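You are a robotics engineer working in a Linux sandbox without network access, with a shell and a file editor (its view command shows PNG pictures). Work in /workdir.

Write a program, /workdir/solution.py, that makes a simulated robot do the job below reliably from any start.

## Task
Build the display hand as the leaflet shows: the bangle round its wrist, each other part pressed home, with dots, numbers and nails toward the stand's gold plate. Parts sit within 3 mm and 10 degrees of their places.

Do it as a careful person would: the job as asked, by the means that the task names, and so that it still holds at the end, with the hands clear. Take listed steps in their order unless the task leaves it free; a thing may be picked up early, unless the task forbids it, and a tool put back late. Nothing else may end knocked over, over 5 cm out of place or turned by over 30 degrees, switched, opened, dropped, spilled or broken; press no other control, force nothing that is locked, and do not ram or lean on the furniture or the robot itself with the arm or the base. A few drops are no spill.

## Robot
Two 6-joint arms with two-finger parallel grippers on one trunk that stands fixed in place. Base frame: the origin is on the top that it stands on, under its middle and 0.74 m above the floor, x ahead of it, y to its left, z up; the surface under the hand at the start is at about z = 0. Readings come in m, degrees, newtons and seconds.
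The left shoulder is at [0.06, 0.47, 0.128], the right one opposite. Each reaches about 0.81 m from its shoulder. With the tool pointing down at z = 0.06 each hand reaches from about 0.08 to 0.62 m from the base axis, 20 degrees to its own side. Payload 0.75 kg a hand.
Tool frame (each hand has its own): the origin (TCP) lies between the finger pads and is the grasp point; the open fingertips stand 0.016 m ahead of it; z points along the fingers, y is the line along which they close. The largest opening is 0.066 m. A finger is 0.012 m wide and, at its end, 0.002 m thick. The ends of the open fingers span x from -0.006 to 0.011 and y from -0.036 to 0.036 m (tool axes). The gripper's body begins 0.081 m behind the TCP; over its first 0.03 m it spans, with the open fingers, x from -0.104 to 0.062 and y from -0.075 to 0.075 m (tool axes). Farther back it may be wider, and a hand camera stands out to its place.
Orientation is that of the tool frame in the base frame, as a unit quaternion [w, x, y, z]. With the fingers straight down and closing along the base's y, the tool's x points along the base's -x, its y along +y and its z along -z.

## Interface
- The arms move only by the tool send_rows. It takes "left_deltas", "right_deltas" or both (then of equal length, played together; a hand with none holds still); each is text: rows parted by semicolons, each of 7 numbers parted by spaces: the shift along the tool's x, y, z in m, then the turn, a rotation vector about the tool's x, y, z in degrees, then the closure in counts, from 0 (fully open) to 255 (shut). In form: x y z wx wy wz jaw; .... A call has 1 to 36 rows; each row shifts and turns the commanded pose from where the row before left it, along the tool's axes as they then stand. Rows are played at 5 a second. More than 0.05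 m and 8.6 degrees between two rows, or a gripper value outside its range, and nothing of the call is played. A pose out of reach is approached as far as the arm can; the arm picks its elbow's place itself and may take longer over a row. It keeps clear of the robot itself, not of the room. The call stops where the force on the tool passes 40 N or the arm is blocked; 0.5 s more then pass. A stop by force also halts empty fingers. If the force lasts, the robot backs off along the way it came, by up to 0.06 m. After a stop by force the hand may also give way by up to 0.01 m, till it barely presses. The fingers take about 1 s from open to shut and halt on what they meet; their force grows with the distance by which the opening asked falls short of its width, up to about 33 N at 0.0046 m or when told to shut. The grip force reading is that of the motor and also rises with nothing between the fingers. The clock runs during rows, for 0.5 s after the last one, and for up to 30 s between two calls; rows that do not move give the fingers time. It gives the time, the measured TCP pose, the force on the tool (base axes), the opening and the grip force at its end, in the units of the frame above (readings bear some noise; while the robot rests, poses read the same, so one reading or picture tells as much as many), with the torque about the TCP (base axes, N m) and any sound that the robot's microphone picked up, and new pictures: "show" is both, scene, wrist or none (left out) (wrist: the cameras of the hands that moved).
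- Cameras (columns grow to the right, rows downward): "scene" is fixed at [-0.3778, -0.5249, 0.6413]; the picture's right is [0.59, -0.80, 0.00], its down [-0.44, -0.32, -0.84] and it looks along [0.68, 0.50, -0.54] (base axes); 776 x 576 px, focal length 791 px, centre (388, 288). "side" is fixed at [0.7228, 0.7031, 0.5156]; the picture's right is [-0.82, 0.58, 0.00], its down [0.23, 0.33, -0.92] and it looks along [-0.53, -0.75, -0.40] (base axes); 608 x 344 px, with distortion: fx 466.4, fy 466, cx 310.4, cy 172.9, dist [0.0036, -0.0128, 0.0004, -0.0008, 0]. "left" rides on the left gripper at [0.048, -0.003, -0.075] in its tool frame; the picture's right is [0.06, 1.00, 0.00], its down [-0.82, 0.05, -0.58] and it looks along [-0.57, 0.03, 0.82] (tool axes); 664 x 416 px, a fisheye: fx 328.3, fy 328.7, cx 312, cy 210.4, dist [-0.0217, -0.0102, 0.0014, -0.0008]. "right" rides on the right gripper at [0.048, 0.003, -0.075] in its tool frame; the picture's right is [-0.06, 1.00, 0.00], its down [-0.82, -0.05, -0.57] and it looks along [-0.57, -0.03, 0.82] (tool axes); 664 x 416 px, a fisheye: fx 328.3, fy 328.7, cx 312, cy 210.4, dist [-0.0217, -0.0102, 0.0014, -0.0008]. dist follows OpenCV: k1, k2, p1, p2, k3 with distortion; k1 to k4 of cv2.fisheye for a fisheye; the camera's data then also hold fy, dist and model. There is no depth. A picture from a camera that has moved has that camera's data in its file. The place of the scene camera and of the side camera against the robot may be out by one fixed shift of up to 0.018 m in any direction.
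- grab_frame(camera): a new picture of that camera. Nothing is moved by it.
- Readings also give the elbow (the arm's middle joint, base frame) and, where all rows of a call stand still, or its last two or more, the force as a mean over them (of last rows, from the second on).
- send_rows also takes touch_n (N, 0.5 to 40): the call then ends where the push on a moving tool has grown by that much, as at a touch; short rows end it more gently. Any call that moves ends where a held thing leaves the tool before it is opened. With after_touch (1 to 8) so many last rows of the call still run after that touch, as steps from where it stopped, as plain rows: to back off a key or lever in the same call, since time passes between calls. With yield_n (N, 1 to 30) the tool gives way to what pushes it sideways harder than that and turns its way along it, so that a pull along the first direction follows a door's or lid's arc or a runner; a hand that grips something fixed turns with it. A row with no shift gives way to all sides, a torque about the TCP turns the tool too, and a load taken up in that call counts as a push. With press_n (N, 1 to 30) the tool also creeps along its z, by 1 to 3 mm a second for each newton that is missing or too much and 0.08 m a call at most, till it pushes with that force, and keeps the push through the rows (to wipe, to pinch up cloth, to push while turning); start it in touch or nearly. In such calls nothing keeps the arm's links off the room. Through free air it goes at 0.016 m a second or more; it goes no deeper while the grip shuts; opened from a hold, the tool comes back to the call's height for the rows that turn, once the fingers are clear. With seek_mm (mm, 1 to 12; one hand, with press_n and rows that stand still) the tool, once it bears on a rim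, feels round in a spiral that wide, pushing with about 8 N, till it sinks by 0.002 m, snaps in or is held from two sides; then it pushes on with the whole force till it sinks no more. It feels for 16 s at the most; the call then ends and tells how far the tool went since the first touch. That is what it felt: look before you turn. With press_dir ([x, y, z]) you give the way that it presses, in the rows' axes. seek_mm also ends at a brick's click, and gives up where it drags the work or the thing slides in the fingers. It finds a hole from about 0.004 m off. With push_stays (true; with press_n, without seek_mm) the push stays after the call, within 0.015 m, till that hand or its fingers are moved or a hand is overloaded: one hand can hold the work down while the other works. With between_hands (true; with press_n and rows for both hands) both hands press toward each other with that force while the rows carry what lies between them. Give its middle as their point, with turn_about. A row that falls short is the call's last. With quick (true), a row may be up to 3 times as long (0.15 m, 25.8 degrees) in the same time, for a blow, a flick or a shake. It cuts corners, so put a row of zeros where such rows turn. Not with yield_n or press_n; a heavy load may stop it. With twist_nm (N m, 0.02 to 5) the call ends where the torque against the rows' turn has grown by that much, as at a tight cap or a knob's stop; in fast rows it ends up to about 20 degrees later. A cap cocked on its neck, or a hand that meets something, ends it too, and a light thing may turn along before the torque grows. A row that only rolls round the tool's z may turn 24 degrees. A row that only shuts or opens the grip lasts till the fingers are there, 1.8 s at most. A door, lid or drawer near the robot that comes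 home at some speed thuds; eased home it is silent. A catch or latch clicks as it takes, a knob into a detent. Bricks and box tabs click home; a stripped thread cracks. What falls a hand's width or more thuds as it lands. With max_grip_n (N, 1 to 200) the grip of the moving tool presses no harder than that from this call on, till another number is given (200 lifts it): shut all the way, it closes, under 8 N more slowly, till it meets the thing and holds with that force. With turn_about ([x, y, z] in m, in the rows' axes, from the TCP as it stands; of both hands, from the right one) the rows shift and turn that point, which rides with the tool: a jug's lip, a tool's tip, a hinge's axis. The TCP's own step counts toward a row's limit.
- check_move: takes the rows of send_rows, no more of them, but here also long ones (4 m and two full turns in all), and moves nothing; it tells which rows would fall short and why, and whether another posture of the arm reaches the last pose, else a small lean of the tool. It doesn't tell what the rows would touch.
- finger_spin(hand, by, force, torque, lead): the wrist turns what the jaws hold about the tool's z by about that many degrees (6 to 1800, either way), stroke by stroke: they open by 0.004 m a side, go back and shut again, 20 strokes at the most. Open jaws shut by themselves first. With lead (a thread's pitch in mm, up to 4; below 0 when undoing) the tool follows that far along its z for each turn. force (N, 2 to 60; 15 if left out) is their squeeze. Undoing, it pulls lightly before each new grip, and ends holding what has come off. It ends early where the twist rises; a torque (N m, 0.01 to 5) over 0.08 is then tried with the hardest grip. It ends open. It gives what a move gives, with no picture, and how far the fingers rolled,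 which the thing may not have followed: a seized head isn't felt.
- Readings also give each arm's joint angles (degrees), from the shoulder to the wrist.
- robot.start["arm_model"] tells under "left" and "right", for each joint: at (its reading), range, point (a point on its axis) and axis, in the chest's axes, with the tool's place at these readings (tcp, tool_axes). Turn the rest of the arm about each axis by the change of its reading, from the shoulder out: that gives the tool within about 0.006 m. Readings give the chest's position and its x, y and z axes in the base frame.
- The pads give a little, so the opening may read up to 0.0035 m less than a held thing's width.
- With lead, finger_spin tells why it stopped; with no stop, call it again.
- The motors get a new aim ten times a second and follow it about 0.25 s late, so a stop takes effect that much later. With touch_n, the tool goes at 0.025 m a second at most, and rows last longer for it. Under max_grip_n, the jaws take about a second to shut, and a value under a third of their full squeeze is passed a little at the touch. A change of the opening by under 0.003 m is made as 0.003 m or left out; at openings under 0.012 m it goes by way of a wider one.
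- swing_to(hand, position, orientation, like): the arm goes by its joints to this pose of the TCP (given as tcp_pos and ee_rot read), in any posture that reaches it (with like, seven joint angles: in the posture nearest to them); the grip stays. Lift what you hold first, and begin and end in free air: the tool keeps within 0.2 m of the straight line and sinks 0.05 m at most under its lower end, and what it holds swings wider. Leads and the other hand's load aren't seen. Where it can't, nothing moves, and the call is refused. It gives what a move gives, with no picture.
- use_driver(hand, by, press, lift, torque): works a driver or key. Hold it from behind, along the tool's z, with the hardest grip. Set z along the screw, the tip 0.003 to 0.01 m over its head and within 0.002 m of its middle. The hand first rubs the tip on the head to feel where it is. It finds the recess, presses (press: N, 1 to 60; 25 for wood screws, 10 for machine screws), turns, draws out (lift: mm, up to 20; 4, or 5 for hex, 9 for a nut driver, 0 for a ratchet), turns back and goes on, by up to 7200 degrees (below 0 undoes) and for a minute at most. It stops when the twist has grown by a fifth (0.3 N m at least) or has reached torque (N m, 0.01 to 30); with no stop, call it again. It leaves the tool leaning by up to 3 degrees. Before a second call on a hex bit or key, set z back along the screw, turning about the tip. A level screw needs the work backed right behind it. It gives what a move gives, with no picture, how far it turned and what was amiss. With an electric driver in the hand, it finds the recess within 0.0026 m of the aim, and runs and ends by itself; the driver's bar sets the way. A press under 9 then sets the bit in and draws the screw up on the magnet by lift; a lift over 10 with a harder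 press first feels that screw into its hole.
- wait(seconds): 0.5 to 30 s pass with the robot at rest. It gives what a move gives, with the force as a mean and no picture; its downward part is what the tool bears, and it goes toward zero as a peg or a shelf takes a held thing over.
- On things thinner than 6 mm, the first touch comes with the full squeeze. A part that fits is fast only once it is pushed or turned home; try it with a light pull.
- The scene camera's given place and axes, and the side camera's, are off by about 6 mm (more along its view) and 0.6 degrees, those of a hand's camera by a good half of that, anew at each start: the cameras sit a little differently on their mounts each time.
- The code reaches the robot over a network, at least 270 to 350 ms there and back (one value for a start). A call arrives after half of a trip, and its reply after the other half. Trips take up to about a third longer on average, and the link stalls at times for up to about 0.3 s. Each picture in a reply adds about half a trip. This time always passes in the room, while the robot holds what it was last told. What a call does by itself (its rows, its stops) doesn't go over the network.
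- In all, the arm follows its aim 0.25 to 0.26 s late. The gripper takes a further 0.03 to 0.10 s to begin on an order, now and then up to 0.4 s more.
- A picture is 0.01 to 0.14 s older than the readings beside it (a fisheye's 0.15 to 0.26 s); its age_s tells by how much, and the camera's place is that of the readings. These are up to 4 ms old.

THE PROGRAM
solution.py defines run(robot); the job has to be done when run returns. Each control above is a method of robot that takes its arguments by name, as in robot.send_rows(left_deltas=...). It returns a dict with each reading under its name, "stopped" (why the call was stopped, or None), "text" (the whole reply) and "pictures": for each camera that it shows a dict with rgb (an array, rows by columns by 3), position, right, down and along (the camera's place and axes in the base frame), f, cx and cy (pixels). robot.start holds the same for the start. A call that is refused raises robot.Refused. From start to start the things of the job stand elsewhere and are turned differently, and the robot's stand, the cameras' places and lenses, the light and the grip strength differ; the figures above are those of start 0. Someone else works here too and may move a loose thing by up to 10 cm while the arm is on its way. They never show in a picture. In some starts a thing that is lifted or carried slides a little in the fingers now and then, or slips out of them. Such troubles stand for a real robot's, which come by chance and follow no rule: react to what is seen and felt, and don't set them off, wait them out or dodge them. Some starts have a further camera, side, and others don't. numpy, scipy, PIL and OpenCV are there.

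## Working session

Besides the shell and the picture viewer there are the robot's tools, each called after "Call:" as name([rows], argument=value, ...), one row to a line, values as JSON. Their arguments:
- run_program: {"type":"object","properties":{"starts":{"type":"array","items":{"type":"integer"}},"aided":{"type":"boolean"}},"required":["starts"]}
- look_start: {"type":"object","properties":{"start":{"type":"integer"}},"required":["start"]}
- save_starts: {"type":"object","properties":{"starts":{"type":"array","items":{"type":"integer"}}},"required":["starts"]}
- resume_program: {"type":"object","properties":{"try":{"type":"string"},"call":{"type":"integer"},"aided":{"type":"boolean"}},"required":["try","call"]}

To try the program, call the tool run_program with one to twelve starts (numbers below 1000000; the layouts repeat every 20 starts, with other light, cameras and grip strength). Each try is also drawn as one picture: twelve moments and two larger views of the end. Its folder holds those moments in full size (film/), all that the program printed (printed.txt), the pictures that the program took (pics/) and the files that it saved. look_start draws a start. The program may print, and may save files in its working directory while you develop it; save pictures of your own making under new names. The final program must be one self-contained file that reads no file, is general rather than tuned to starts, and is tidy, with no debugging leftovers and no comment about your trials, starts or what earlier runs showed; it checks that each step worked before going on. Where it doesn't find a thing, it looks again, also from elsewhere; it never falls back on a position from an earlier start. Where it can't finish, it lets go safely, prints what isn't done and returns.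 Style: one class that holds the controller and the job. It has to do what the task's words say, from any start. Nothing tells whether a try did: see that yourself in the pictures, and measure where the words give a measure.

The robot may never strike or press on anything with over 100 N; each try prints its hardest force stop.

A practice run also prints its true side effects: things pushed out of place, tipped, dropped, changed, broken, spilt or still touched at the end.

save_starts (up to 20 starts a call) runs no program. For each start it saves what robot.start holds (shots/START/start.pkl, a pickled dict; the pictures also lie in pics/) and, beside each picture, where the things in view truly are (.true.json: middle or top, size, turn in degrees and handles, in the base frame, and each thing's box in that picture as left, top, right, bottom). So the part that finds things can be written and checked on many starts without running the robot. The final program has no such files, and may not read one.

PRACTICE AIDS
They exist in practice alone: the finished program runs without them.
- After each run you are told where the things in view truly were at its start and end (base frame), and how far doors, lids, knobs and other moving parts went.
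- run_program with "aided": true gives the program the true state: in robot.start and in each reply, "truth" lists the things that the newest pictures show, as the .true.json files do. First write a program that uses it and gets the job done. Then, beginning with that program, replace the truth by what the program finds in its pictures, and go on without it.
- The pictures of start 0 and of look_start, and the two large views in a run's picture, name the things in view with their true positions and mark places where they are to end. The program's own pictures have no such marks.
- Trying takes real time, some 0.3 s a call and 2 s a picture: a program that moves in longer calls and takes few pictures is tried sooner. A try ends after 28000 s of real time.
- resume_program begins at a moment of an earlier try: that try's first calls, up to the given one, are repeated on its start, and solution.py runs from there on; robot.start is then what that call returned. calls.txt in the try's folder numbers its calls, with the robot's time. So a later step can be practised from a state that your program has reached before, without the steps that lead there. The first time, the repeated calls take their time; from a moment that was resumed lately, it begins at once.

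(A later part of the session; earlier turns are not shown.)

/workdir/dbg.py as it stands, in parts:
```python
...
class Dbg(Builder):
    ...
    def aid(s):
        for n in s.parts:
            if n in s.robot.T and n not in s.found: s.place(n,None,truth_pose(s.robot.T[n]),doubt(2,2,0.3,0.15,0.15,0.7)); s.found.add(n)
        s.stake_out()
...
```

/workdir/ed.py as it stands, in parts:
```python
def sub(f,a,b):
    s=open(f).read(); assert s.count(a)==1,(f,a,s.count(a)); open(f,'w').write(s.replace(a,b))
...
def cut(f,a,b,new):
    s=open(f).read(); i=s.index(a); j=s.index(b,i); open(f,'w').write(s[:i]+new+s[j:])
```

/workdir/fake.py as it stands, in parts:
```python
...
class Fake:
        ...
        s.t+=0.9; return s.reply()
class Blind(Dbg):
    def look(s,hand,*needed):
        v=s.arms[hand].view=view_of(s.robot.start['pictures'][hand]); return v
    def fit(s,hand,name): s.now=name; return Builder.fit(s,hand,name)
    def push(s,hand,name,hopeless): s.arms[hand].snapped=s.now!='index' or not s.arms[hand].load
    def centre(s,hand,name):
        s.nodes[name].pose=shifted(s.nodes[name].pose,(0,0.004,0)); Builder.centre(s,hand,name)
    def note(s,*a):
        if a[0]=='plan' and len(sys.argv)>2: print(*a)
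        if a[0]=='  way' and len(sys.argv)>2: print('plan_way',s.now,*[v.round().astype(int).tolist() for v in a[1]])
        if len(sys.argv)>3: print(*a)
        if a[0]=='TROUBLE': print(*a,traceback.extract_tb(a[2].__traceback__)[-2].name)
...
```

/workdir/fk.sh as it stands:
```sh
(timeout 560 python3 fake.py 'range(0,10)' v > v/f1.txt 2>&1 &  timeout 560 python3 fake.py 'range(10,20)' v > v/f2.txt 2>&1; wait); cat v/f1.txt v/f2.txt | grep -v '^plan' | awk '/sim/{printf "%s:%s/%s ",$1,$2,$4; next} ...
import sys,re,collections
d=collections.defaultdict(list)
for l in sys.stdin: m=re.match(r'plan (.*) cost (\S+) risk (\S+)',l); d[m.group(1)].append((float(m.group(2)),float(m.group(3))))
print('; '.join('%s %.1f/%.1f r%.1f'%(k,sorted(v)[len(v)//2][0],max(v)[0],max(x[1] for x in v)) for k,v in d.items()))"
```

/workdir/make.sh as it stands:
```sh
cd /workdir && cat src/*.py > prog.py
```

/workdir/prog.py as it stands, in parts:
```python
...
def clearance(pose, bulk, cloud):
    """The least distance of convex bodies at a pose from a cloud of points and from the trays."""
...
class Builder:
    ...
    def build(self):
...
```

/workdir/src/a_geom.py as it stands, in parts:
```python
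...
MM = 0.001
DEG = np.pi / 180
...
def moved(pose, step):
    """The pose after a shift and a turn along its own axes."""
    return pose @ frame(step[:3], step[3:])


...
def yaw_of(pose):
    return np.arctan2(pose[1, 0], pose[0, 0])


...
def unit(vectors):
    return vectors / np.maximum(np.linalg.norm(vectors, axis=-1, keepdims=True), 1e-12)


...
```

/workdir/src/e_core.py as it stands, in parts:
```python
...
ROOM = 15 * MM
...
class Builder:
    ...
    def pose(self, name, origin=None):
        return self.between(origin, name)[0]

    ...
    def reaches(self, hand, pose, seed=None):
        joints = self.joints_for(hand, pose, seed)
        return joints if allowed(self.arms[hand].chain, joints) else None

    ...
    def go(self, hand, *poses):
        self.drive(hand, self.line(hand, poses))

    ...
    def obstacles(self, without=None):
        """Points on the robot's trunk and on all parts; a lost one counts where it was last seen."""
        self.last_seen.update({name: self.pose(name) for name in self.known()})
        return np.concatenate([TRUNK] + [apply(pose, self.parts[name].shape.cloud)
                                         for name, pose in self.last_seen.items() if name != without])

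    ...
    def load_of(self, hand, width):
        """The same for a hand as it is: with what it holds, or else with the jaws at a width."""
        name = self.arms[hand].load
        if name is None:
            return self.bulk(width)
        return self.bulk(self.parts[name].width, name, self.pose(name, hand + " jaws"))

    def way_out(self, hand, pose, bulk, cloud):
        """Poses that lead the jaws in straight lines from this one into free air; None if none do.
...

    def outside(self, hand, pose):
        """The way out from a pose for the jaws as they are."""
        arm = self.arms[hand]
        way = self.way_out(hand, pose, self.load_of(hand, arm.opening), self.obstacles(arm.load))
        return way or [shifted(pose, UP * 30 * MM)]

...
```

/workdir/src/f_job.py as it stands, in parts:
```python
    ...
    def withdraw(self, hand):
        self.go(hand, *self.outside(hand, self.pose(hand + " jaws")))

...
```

```bash
cd /workdir && cat src/f_job.py src/g_main.py; cat dbg.py
```

```text
    # ------------------------------------------------------------ fitting one part

    def seat(self, name, above=0.0):
        part = self.parts[name]
        return self.pose(part.host) @ part.seat @ frame(UP * above)

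    def risk(self, pose):
        """A cost for jaws that reach outside the work, or go where they have not got to before."""
        near = [np.abs(step_to(pose, other) / ([0.02] * 3 + [0.4] * 3)).max() < 1 for other in self.shunned]
        return np.sum((self.beyond(apply(pose, EXTREMES)) / 0.025) ** 2) + 3 * sum(near)

    def plan(self, hand, name):
        """Chooses a grasp that reaches the part and its seat and leaves room for the jaws at both."""
        part = self.parts[name]
        wide, loose = (self.bulk(part.width + 2 * spare) for spare in SPARE[part.kind])
        seat, hover = self.seat(name), self.seat(name, part.depth + 2 * GAP)
        now, rest = self.obstacles(), self.obstacles(name)
        after = np.r_[rest, apply(seat, part.shape.cloud)]
        options = []
        for awkward, grasp in grasps_of(part):
            joints = self.reaches(hand, hover @ grasp)
            if joints is None or any(self.reaches(hand, pose @ grasp, joints) is None
                                     for pose in (seat, shifted(hover, UP * 12 * MM))):
                continue
            room = min(clearance(seat @ grasp, loose, rest), clearance(hover @ grasp, loose, rest))
            give = 0 if part.kind == "bangle" else 30 * self.bend(hand, joints, hover[:3, 3]) / (5 * DEG)
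            awkward += (np.sum(give ** 2) + max(0, 50 - joints[2] / DEG) ** 2 / 150 + self.risk(seat @ grasp)
                        + max(0, 5 - room / MM) ** 2 / 4 + (joints[5] / (170 * DEG)) ** 2)
            for spin in np.arange(12 if part.kind == "bangle" else 1) * np.pi / 6:
                pose = self.pose(name) @ upright(0, 0, 0, spin) @ grasp
                joints = self.reaches(hand, pose)
                if joints is not None and room > 0.5 * MM:
                    cramped = max(0, joints[2] / DEG - 130) ** 2 / 200 + (joints[3] / (60 * DEG)) ** 2
                    options.append((awkward + cramped + self.risk(pose), spin, grasp))
        for awkward, spin, grasp in sorted(options, key=lambda option: option[:2]):
            here = self.pose(name) @ upright(0, 0, 0, spin)
            held = self.bulk(part.width, name, inverse(grasp))
            legs = ((here @ grasp, wide, now), (shifted(here, UP * LIFT) @ grasp, held, rest),
                    (hover @ grasp, held, rest), (seat @ grasp, loose, after))
            if (clearance(here @ grasp, wide, rest) > 1 * MM
                    and all(self.way_out(hand, *leg) is not None for leg in legs)):
                self.spin(name, spin)
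                self.note('plan', name, 'cost %.2f' % awkward, 'risk %.1f %.1f' % (self.risk(here @ grasp), self.risk(seat @ grasp)), 'spin %.1f' % spin, 'at', grasp[:3, 3] / MM, 'z', grasp[:3, 2], 'y', grasp[:3, 1], 'q', self.reaches(hand, hover @ grasp) / DEG)  #dbg
                return grasp
        raise RuntimeError("no grasp reaches both the part and its seat")

    def approach(self, hand, name, grasp):
        """Takes the empty jaws to a pose on a part, with one more look at it on the way."""
        jaws, over = hand + " jaws", frame(UP * 9 * MM)
        self.arms[hand].snapped = False
        way = inverse(self.pose(name)) @ self.outside(hand, over @ self.pose(name) @ grasp)[::-1]
        self.travel(hand, self.pose(name) @ way[0])
        self.look(hand, name)
        goal = self.pose(name) @ grasp
        self.shunned.append(goal)
        self.go(hand, *self.pose(name) @ way, over @ goal)
        self.dip(hand, self.arms[hand].asked)
        self.settle(hand, jaws, over @ goal, 1 * MM)
        self.sink(hand, jaws, goal[2, 3] - 1.2 * MM * (name == "bangle"), 6 * MM)
        self.note('  at', step_to(goal, self.pose(jaws)) / U, 'q', self.arms[hand].joints / DEG)  #dbg
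        if np.abs(step_to(self.pose(jaws), goal)[:3]).max() > 3 * MM:
            raise RuntimeError("the jaws do not get to it")
        self.shunned.pop()

    def take(self, hand, name, grasp):
        """Shuts the jaws on a part."""
        part, arm, jaws = self.parts[name], self.arms[hand], hand + " jaws"
        arm.opening, arm.grasp = part.width + 2 * SPARE[part.kind][0], grasp
        self.approach(hand, name, grasp)
        self.grip(hand, 0.0)
        self.note('gripped', '%.1f' % (arm.width / MM), 'want %.1f' % (part.width / MM), 'F', arm.force, step_to(grasp, self.pose(jaws, name)) / U)  #dbg
        if not -3.5 * MM < arm.width - part.width < 2.5 * MM:
            self.found.remove(name)
            raise RuntimeError("the jaws missed it")
        held, rates = self.between(jaws, name)
        unsure = np.diag([0, 0, 0, 0, 0, rates[5] @ self.cov @ rates[5]])
        held[1, 3] -= (held @ grasp @ frame(PINCH))[1, 3]
        arm.load = name
        self.place(name, jaws, held, unsure)
        self.loosen(name, self.in_jaws(name, doubt(0.7, 0.3, 0.9, 5 if name == "bangle" else 0.8, 1.5, 1)))

    def pick(self, hand, name):
        self.take(hand, name, self.plan(hand, name))
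        lifted = shifted(self.pose(hand + " jaws"), UP * LIFT)
        self.go(hand, lifted, *self.outside(hand, lifted))
        self.look(hand)

    def showing_pose(self, hand, name, entry):
        """A pose near the entry from which the camera sees much of the held part and of its host."""
        arm, host = self.arms[hand], self.parts[name].host
        bulk, cloud = self.load_of(hand, 0), self.obstacles(name)
        mount, held = (self.pose(key, hand + " jaws") for key in (hand + " camera", name))

        def worth(pose):
            if self.reaches(hand, pose) is None or clearance(pose, bulk, cloud) < ROOM:
                return -1
            back = inverse(pose @ mount)
            scene = {key: (self.parts[key].shape, back @ self.pose(key)) for key in ["stand"] + self.built}
            scene[name] = (self.parts[name].shape, back @ pose @ held)
            return np.prod([10 + len(outline(arm.view, *scene[key], [scene[other] for other in scene
                                                                     if other != key]).cue)
                            for key in (name, host)])

        return max([entry] + [shifted(entry, (0.03 * np.cos(a), 0.03 * np.sin(a), 0.005))
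                              for a in np.arange(8) * np.pi / 4], key=worth)

    def target(self, hand, name, above=0.0):
        """The pose for a held part over its seat. The bangle keeps the slant it has in the jaws."""
        slant = np.eye(4)
        if name == "bangle":
            grasp = self.arms[hand].grasp
            slant, pinch = grasp @ self.pose(name, hand + " jaws"), apply(grasp, PINCH)
            slant[:3, 3] += pinch - apply(slant, pinch)
        return self.seat(name, above) @ slant

    def way_in(self, hand, name):
        """Poses that lead from free air to where the held part hovers over its seat."""
        hover = self.target(hand, name, self.parts[name].depth + 2 * GAP) @ self.pose(hand + " jaws", name)
        return self.outside(hand, hover)[::-1] + [hover]

    def check_hold(self, hand):
        """Looks at the held part and at the work, either of which may have shifted a little."""
        self.loosen("stand", doubt(0.4, 0.4, 0, 0, 0, 0.3))
        self.look(hand, "stand")

    def bring(self, hand, name):
        self.travel(hand, self.showing_pose(hand, name, self.way_in(hand, name)[0]))
        self.check_hold(hand)
        way = self.way_in(hand, name)
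        self.note('  way', [(p[:3, 3] - way[-1][:3, 3]) / MM for p in way[:-1]])  #dbg
        self.travel(hand, way[0])
        self.go(hand, *way)

    def proud(self, name):
        """How far a part stands off its seat."""
        return (inverse(self.seat(name)) @ self.pose(name))[2, 3]

    def insert(self, hand, name):
        """Sets a hovering part gently onto its seat and pushes. From a rim it lifts and aims anew."""
        arm, part = self.arms[hand], self.parts[name]
        hovering, entered = arm.asked, max(part.depth - 4.5 * MM, 6.6 * MM)
        spacing = np.array([2.2, 1.5] if name == "palm" else [1.2, 1.2]) * MM
        for count, (x, y, turn) in enumerate(AIMS):
            if count:
                self.dip(hand, hovering)
            if count in (1, 4, 7):
                self.withdraw(hand)
                self.bring(hand, name)
                hovering = arm.asked
            self.dip(hand, hovering)
            self.check_hold(hand)
            goal = self.seat(name, part.depth + GAP) @ upright(*spacing * (x, y), 0, turn * DEG)
            self.settle(hand, name, goal, 0.55 * MM)
            self.dbg_truth(hand, name)  #dbg
            hovering = arm.asked
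            self.sink(hand, name, self.seat(name)[2, 3], 3 * MM)
            aside = np.hypot(*step_to(goal, self.pose(name))[:2])
            self.note('  sunk', step_to(self.seat(name), self.pose(name)) / U, 'F', arm.force)  #dbg
            if not arm.snapped: self.dbg_truth(hand, name)  #dbg
            if arm.snapped or aside < 1.1 * MM or self.proud(name) < entered:
                limit = entered if count < 2 else max(entered, part.depth - 2.2 * MM)
                self.push(hand, name, lambda: not -2.5 * MM < self.proud(name) < limit
                          or part.kind == "nail" and np.hypot(*step_to(goal, self.pose(name))[:2]) > 3 * MM)
            if not arm.snapped and self.proud(name) < entered:
                self.look(hand)
                self.dbg_truth(hand, name, False)  #dbg
            if arm.snapped or self.proud(name) < entered and part.kind != "nail":
                return
        self.dip(hand, hovering)
        raise RuntimeError("it does not go onto its seat")

    def lower(self, hand, name):
        """Threads the hovering bangle over the wrist and sets it down on the stand."""
        self.dip(hand, self.arms[hand].asked)
        self.check_hold(hand)
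        for start, end in ((self.parts[name].depth + GAP, 46 * MM), (46 * MM, 0.5 * MM)):
            self.settle(hand, name, self.target(hand, name, start), 1 * MM)
            self.sink(hand, name, self.target(hand, name, end)[2, 3], 6 * MM)
        self.note('  sunk', step_to(self.target(hand, name), self.pose(name)) / U, 'F', self.arms[hand].force)  #dbg
        if self.pose(name)[2, 3] > self.target(hand, name, 20 * MM)[2, 3]:
            raise RuntimeError("it does not go over the wrist")

    def release(self, hand, name):
        """Lets go of a part on its seat, draws back and looks how it sits."""
        part, arm = self.parts[name], self.arms[hand]
        pose, cloud = self.pose(hand + " jaws"), self.obstacles()
        arm.load = None
        self.grip(hand, max(part.width + 2 * (SPARE[part.kind][1] + np.array([0, 1, 2, 3.5]) * MM),
                            key=lambda width: clearance(pose, self.bulk(width), cloud)))
        if arm.snapped:
            self.place(name, part.host, part.seat, doubt(0.3, 0.3, 0.4, 0.5, 0.5, 1.5))
        elif name == "bangle":
            self.place(name, part.host, part.seat, doubt(1.5, 3, 0.7, 1, 1, 1))
        else:
            self.place(name, part.host, shifted(part.seat, UP * 3 * MM), doubt(0.7, 0.7, 2.5, 3, 3, 3))
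        self.loosen("stand", doubt(1.5, 1.5, 0, 0, 0, 1.5))
        self.withdraw(hand)
        self.look(hand)
        self.note('seated', name, step_to(self.seat(name), self.pose(name)) / U, arm.snapped)  #dbg

    def withdraw(self, hand):
        self.go(hand, *self.outside(hand, self.pose(hand + " jaws")))

    def reach_down(self, hand, name, height, azimuths):
        """Sets the jaws' tips on a part's axis, at a height on it, as upright as they reach."""
        bulk, cloud = self.bulk(self.arms[hand].opening), self.obstacles(name)
        for tilt, azimuth in product((0, 6, 12, 19, 26), azimuths):
            grasp = frame(UP * height) @ pointing(azimuth * DEG, tilt * DEG) @ frame(-TIPS)
            pose = self.pose(name) @ grasp
            joints = self.reaches(hand, shifted(pose, UP * 20 * MM))
            if joints is not None and joints[2] > 35 * DEG and self.way_out(hand, pose, bulk, cloud):
                return self.approach(hand, name, grasp)
        raise RuntimeError("its top is out of reach")

    def centre(self, hand, name):
        """Spreads the jaws inside the bangle till it lies evenly round the wrist."""
        for _ in range(3):
            self.note('  bangle at', step_to(self.seat(name), self.pose(name)) / U)  #dbg
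            if np.linalg.norm(step_to(self.seat(name), self.pose(name))[:3]) < 1.5 * MM:
                return
            self.arms[hand].opening = 45 * MM
            self.reach_down(hand, "wrist", 5 * MM, (0, 180))
            self.grip(hand, 51 * MM)
            self.grip(hand, 45 * MM)
            self.place(name, "stand", self.parts[name].seat, doubt(1.5, 2, 0.7, 1, 1, 1))
            self.loosen("stand", doubt(1, 1, 0, 0, 0, 1))
            self.withdraw(hand)
            self.look(hand, name)

    def tamp(self, hand, name):
        """Presses on the top of a part that has not snapped. If that won't do, it is to be taken off."""
        arm, part = self.arms[hand], self.parts[name]
        if part.kind != "nail":
            arm.opening, top = 0.0, part.shape.cloud[:, 2].max()
            self.reach_down(hand, name, top + 2 * MM, range(0, 360, 30))
            self.sink(hand, hand + " jaws", self.pose(hand + " jaws")[2, 3] - 10 * MM, 3 * MM)
            self.push(hand, name, lambda: self.pose(hand + " jaws", name)[2, 3] < top + 10 * MM)
            self.withdraw(hand)
        if not arm.snapped:
            self.hang(name, None)
            raise RuntimeError("it has not snapped home")
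        self.place(name, part.host, part.seat, doubt(0.3, 0.3, 0.4, 0.5, 0.5, 1.5))

    # ------------------------------------------------------------ the whole job

    def back_off(self, hand):
        """Opens empty jaws a little and takes the hand into free air."""
        arm = self.arms[hand]
        if arm.load is None and arm.opening == 0:
            self.grip(hand, arm.width + 8 * MM)
        self.withdraw(hand)

    def fit(self, hand, name):
        """Fits one part. After a mishap it goes on from wherever things then are."""
        arm = self.arms[hand]
        for attempt in range(6):
            try:
                self.note('=====', name, attempt)  #dbg
                if attempt:
                    self.back_off(hand)
                for needed in ("stand", name):
                    if not self.locate(hand, needed):
                        raise RuntimeError(f"the {needed} is nowhere to be seen")
                if self.nodes[name].parent is None:
                    self.pick(hand, name)
                if arm.load:
                    self.bring(hand, name)
                    (self.lower if name == "bangle" else self.insert)(hand, name)
                    self.release(hand, name)
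                if name == "bangle":
                    self.centre(hand, name)
                elif not arm.snapped:
                    self.tamp(hand, name)
                self.built.append(name)
                return True
            except (RuntimeError, self.robot.Refused) as trouble:
                print(f"{name}: {trouble}")
                self.note('TROUBLE', name, trouble)  #dbg
        return False

    def park(self, hand):
        side = 1 if hand == "left" else -1
        self.travel(hand, frame((0.25, 0.31 * side, 0.22)) @ pointing(-30 * side * DEG))

    def build(self):
        steps = list(self.parts)[1:]
        self.park("right")
        for hand, names in (("left", steps[:3]), ("right", steps[3:])):
            if self.built:
                self.vantage(hand, self.pose("wrist")[:3, 3] + UP * 0.04, 0.3, 30, 55 * DEG)
            self.locate(hand, "stand")
            for name in names:
                self.locate(hand, name, names)
            done = all(self.fit(hand, name) for name in names)
            self.park(hand)
            if not done:
                print("Not fitted:", ", ".join(name for name in steps if name not in self.built))
                return


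def run(robot):
    Builder(robot).build()
from prog import *
import prog
TN={'hand stand':'stand','jade bangle':'bangle','wrist piece':'wrist','palm piece':'palm','thumb piece':'thumb','index finger piece':'index','middle finger piece':'middle','ring finger piece':'ring','little finger piece':'little','red nail tip':'thumb nail','pink nail tip':'index nail','gold nail tip':'middle nail','purple nail tip':'ring nail','teal nail tip':'little nail'}
def truth_pose(t):
    n=TN[t['name']]; off=(0,0.95,0) if n=='stand' else (11.5,0,0) if n=='palm' else (0,0.64,0) if 'nail' in n else (0,0,11) if n in DIGITS else (0,0,0)
    return upright(*t['centre'][:2],t['foot_top_z'][0],t['yaw']*DEG)@frame(np.array(off)*MM)
def overlay(v,rgb,fits,k=2):
    im=cv2.resize(rgb[:,:,::-1],None,fx=k,fy=k,interpolation=cv2.INTER_CUBIC)
    cs,_=cv2.findContours(v.hidden,cv2.RETR_LIST,cv2.CHAIN_APPROX_NONE)
    cv2.polylines(im,[c*k for c in cs],True,(0,160,160),1)
    for shape,prior,f,others in fits:
        if f is None: continue
        for pose,col in((prior,(0,0,255)),(f.pose,(255,80,0) if f.quality>0.5 else (255,0,255))):
            e=outline(v,shape,pose,others,4.)
            for u in project(v,apply(pose,e.points)) if len(e.cue) else []:
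                cv2.circle(im,tuple(np.round(((u+.5)*k-.5)*16).astype(int)),8 if k==1 else 12,col,-1,cv2.LINE_AA,4)
    return im
import pickle,time,traceback,os,sys
np.set_printoptions(precision=1,suppress=True,linewidth=200)
class Tap:
    def __init__(s,robot): s.robot=robot; s.start=robot.start; s.Refused=robot.Refused; s.log=[('start',{},robot.start)]; s.T={}; s.last=robot.start; s.grab(robot.start)
    def grab(s,r):
        for t in r.get('truth',[]):
            if t['name'] in TN: s.T[TN[t['name']]]=t
        if 'time' in r: s.last=r
    def __getattr__(s,k):
        def f(**a):
            try: r=getattr(s.robot,k)(**a)
            except s.Refused as e: s.log.append((k,a,{'refused':str(e)})); raise
            s.log.append((k,a,r)); s.grab(r); return r
        return f
class Dbg(Builder):
    def __init__(s,robot,save=True,out=sys.stdout):
        s.lags=[]; s.shot=None; s.save=save; s.out=out; super().__init__(Tap(robot))
    def note(s,*a):
        s.flush(); print('[%d %.0f]'%(len(s.robot.log)-1,s.robot.last['time']),*a,file=s.out,flush=True)
    def dbg_text(s):
        t=s.robot.last['text'].split('\n'); return [l for l in t if not l.startswith(('time','left','right','chest','stops so far'))] or ''
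    def dbg_view(s,view,picture):
        s.flush(); s.draw(); s.shot=(len(s.robot.log)-1,view,picture['rgb'],[],[])
    def dbg_fit(s,view,name,fit):
        if fit is None or s.shot is None: return
        pose=s.pose(name,view.camera); s.shot[3].append((s.parts[name].shape,pose,fit,s.in_the_way(view,name)))
        s.shot[4].append('%s %.2f/%d/%.1f'%(name[:3]+'N'*('nail' in name),fit.quality,fit.count,np.linalg.norm(step_to(pose,fit.pose)[:3])/MM))
    def flush(s):
        if s.shot and s.shot[4]: print('[%d] look'%s.shot[0],' '.join(s.shot[4]),file=s.out,flush=True); s.shot[4].clear()
    def draw(s):
        if s.shot and s.save: n,view,rgb,fits,txt=s.shot; cv2.imwrite('o%03d.jpg'%n,overlay(view,rgb,fits))
    def dbg_truth(s,hand,name,grab=True):
        if 'truth' not in s.robot.start or not name or name=='bangle': return
        if grab: s.robot.grab_frame(camera=hand)
        T=s.robot.T; h=s.parts[name].host; e=step_to(s.seat(name),s.pose(name))/U
        if name in T and h in T:
            t=step_to(truth_pose(T[h])@s.parts[name].seat,truth_pose(T[name]))/U
            s.note('  TRUTH est',e,'true',t[[0,1,2,5]],'tilt',T[name].get('tilt'),T[h].get('tilt'),'estyaw-true %.1f %.1f'%tuple(wrapped(yaw_of(s.pose(n))-T[n]['yaw']*DEG)/DEG for n in(name,h)))
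    def check_hold(s,hand):
        Builder.check_hold(s,hand); s.note('  held',step_to(s.held0,s.nodes[s.arms[hand].load].pose)/U); s.dbg_truth(hand,s.arms[hand].load,False)
    def dbg_lag(s,hand,run):
        a=s.arms[hand]; s.lags.append((hand,a.joints/DEG,run/DEG,(a.asked-a.joints)/DEG,a.rising/DEG,a.falling/DEG,a.load))
    def take(s,hand,name,grasp):
        Builder.take(s,hand,name,grasp); s.held0=s.nodes[name].pose.copy()
    def aid(s):
        for n in s.parts:
            if n in s.robot.T and n not in s.found: s.place(n,None,truth_pose(s.robot.T[n]),doubt(2,2,0.3,0.15,0.15,0.7)); s.found.add(n)
        s.stake_out()
def dev_run(robot,cls=Dbg):
    b=cls(robot,out=open('notes.txt','w'))
    try: b.build()
    except Exception: b.flush(); traceback.print_exc(file=sys.stdout)
    finally: b.flush(); b.draw(); pickle.dump(b.lags,open('lags.pkl','wb')); pickle.dump(b.robot.log,open('log.pkl','wb'))
```

```bash
cd /workdir && sed -i 's/^class Blind(Dbg):/class Blind(Dbg):\n    def dbg_truth(s,*a): pass/' fake.py && sh fk.sh; df -h /workdir | tail -1; du -sh runs
```

```text
0:13/770 1:13/775 2:13/749 3:13/729 4:13/844 5:13/841 6:13/714 7:13/801 8:13/742 9:13/864 10:13/783 11:13/814 12:13/733 13:13/819 14:13/761 15:13/811 16:13/793 17:13/707 18:13/773 TROUBLE little nail no free way approach
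TROUBLE little nail a move leads out of reach go
TROUBLE little nail a move leads out of reach go
TROUBLE little nail a move leads out of reach go
TROUBLE little nail a move leads out of reach go
TROUBLE little nail a move leads out of reach go
Traceback (most recent call last):
  File "/workdir/fake.py", line 47, in <module>
b.build();:print(n,len(b.built),'sim/s'%rb.t,rb.calls,'calls     ~~~~~~~^^
  File "/workdir/prog.py", line 1619, in build
    self.park(hand)
    ~~~~~~~~~^^^^^^
  File "/workdir/prog.py", line 1607, in park
    self.travel(hand, frame((0.25, 0.31 * side, 0.22)) @ pointing(-30 * side * DEG))
    ~~~~~~~~~~~^^^^^^^^^^^^^^^^^^^^^^^^^^^^^^^^^^^^^^^^^^^^^^^^^^^^^^^^^^^^^^^^^^^^^
  File "/workdir/prog.py", line 1177, in travel
    raise RuntimeError("no free way")
RuntimeError: no free way

wrist 0.9/3.0 r0.0; bangle 1.0/2.9 r0.1; palm 0.9/4.8 r0.0; thumb 0.9/4.8 r0.0; little 0.7/3.0 r0.0; index 0.7/1.8 r0.0; ring 0.7/2.1 r0.0; middle 0.8/5.7 r0.0; thumb nail 1.7/8.5 r0.0; little nail 2.3/13.2 r0.0; index nail 2.9/8.3 r0.4; ring nail 1.8/10.5 r0.0; middle nail 1.8/8.3 r0.0
/dev/vda        252G  2.6G   79G   4% /
1.1G	runs
```

```bash
cd /workdir && timeout 500 python3 fake.py '[19]' v v 2>&1 | grep -v 'miss\|look' | tail -32 | cut -c1-260
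```

```text
plan little nail cost 1.97 risk 0.0 0.0 spin 0.0 at [-1.9 -0.5 19.5] z [-0. -0. -1.] y [ 0.3 -1.   0. ] q [ 71.7  29.2  50.4   0.  100.4  21.7]
plan little nail cost 1.97 risk 0.0 0.0 spin 0.0 at [-1.9 -0.5 19.5] z [-0. -0. -1.] y [ 0.3 -1.   0. ] q [ 71.7  29.2  50.4   0.  100.4  21.7]
TROUBLE little nail no free way
TROUBLE little nail no free way approach
===== little nail 1
TROUBLE little nail a move leads out of reach
TROUBLE little nail a move leads out of reach go
===== little nail 2
TROUBLE little nail a move leads out of reach
TROUBLE little nail a move leads out of reach go
===== little nail 3
TROUBLE little nail a move leads out of reach
TROUBLE little nail a move leads out of reach go
===== little nail 4
TROUBLE little nail a move leads out of reach
TROUBLE little nail a move leads out of reach go
===== little nail 5
TROUBLE little nail a move leads out of reach
TROUBLE little nail a move leads out of reach go
Traceback (most recent call last):
  File "/workdir/fake.py", line 47, in <module>
    b.build(); print(n,len(b.built),'sim %.0f s'%rb.t,rb.calls,'calls cpu %.0f'%(time.time()-t),flush=True)
    ~~~~~~~^^
  File "/workdir/prog.py", line 1619, in build
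    self.park(hand)
    ~~~~~~~~~^^^^^^
  File "/workdir/prog.py", line 1607, in park
    self.travel(hand, frame((0.25, 0.31 * side, 0.22)) @ pointing(-30 * side * DEG))
    ~~~~~~~~~~~^^^^^^^^^^^^^^^^^^^^^^^^^^^^^^^^^^^^^^^^^^^^^^^^^^^^^^^^^^^^^^^^^^^^^
  File "/workdir/prog.py", line 1177, in travel
    raise RuntimeError("no free way")
RuntimeError: no free way
```

```bash
cd /workdir && cat > t34.py <<'E'
import sys; sys.argv=['x']
from fake import *
rb=Fake(19); b=rb.b=Blind(rb); b.aid()
tr=b.travel
def travel(hand,goal):
    try: tr(hand,goal)
    except RuntimeError:
        arm=b.arms[hand]; p=b.pose(hand+' jaws'); bulk,cloud=b.load_of(hand,max(arm.width,arm.opening)),b.obstacles(arm.load)
        print('at',p[:3,3]/MM,'q',arm.joints/DEG,'clear',clearance(p,bulk,cloud)/MM,'goal',goal[:3,3]/MM,b.reaches(hand,goal)/DEG,clearance(goal,bulk,cloud)/MM,'z',p[:3,2],'y',p[:3,1])
        print('stand',b.pose('stand')[:3,3]/MM,yaw_of(b.pose('stand'))/DEG,'thumb',b.pose('thumb nail')[:3,3]/MM, arm.width,arm.opening)
        sys.exit()
b.travel=travel
b.build()
E
python3 t34.py; grep -h 'thumb nail' v/f2.txt | tail -2
```

```text
at [284.4  45.2 182.7] q [ 67.   45.4  28.2  -1.8 100.8  16.8] clear 4.78776609388662 goal [ 222.1 -288.1   72.5] [ 48.5 -12.8 135.4  -0.   57.4 -57.5] 18.59999998335687 z [ 0.1  0.1 -1. ] y [-0.8  0.6  0. ]
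stand [238.5  14.2   0. ] -145.0 thumb [284.4  46.3 134. ] 0.028729411764705885 0.02486
plan thumb nail cost 8.48 risk 0.0 0.0 spin 0.0 at [-0.6 -0.2 19.6] z [-0.1 -0.  -1. ] y [ 0.3 -1.   0. ] q [67.1 44.8 31.  -1.8 98.4 16.7]
plan_way thumb nail [33, -19, 11] [0, 0, 0]
```

```bash
cd /workdir && cat ed.py && cat > e4.py <<'E'
from ed import *
cut(E,'    def outside(self, hand, pose):','    def travel(','''    def wriggle(self, hand, pose, wanted):
        """Poses that lead on from this one, each by the small move that gains the jaws most room."""
        arm, random, way = self.arms[hand], np.random.default_rng(0), [pose]
        bulk, cloud = self.load_of(hand, arm.opening), self.obstacles(arm.load)
        while len(way) < 20 and clearance(way[-1], bulk, cloud) < wanted:
            steps = unit(random.normal(size=(60, 6))) * ([6 * MM] * 3 + [3 * DEG] * 3)
            options = [moved(way[-1], step) for step in steps]
            way.append(max([option for option in options if self.reaches(hand, option) is not None],
                           key=lambda option: clearance(option, bulk, cloud) + 0.3 * option[2, 3],
                           default=way[-1]))
        return way

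    def outside(self, hand, pose):
        """The way out from a pose for the jaws as they are."""
        arm = self.arms[hand]
        way = self.way_out(hand, pose, self.load_of(hand, arm.opening), self.obstacles(arm.load))
        return way or self.wriggle(hand, pose, ROOM)

''')
sub(G,'''        self.withdraw(hand)

    def fit(''','''        self.withdraw(hand)
        self.go(hand, *self.wriggle(hand, self.pose(hand + " jaws"), 2 * ROOM))

    def fit(''')
sub(G,'range(6)','range(8)')
E
python3 e4.py && sh make.sh && timeout 500 python3 fake.py '[19]' v v 2>&1 | grep -v 'miss\|look' | grep -A12 '= thumb nail' | cut -c1-260;  timeout 500 python3 fake.py '[19]'
```

```text
def sub(f,a,b):
    s=open(f).read(); assert s.count(a)==1,(f,a,s.count(a)); open(f,'w').write(s.replace(a,b))
A='src/a_geom.py'; C='src/c_vision.py'; D='src/d_misc.py'; E='src/e_core.py'; F='src/f_find.py'; J='src/f_job.py'; G='src/g_main.py'; B='src/b_models.py'
def cut(f,a,b,new):
    s=open(f).read(); i=s.index(a); j=s.index(b,i); open(f,'w').write(s[:i]+new+s[j:])
===== thumb nail 0
plan thumb nail cost 8.48 risk 0.0 0.0 spin 0.0 at [-0.6 -0.2 19.6] z [-0.1 -0.  -1. ] y [ 0.3 -1.   0. ] q [67.1 44.8 31.  -1.8 98.4 16.7]
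plan thumb nail cost 8.48 risk 0.0 0.0 spin 0.0 at [-0.6 -0.2 19.6] z [-0.1 -0.  -1. ] y [ 0.3 -1.   0. ] q [67.1 44.8 31.  -1.8 98.4 16.7]
  at [-0.2  0.2 -0.  -0.2  0.1 -0. ] q [ 54.7   1.8 130.9   6.7  43.9 -56.1]
gripped 16.8 want 16.8 F [0 0 0] [-0.2  0.2 -0.  -0.2  0.1 -0. ]
  held [0. 0. 0. 0. 0. 0.]
plan_way thumb nail [33, -19, 11] [0, 0, 0]
  way [array([ 33.2, -19.2,  11.5]), array([0., 0., 0.])]
  held [0. 0. 0. 0. 0. 0.]
  sunk [ 0.3  0.1  0.2  0.   0.2 -0.2] F [0 0 0]
seated thumb nail [0. 0. 0. 0. 0. 0.] True
===== little nail 0
plan little nail cost 1.97 risk 0.0 0.0 spin 0.0 at [-1.9 -0.5 19.5] z [-0. -0. -1.] y [ 0.3 -1.   0. ] q [ 71.7  29.2  50.4   0.  100.4  21.7]
19 13 sim 736 s 341 calls cpu 37
```

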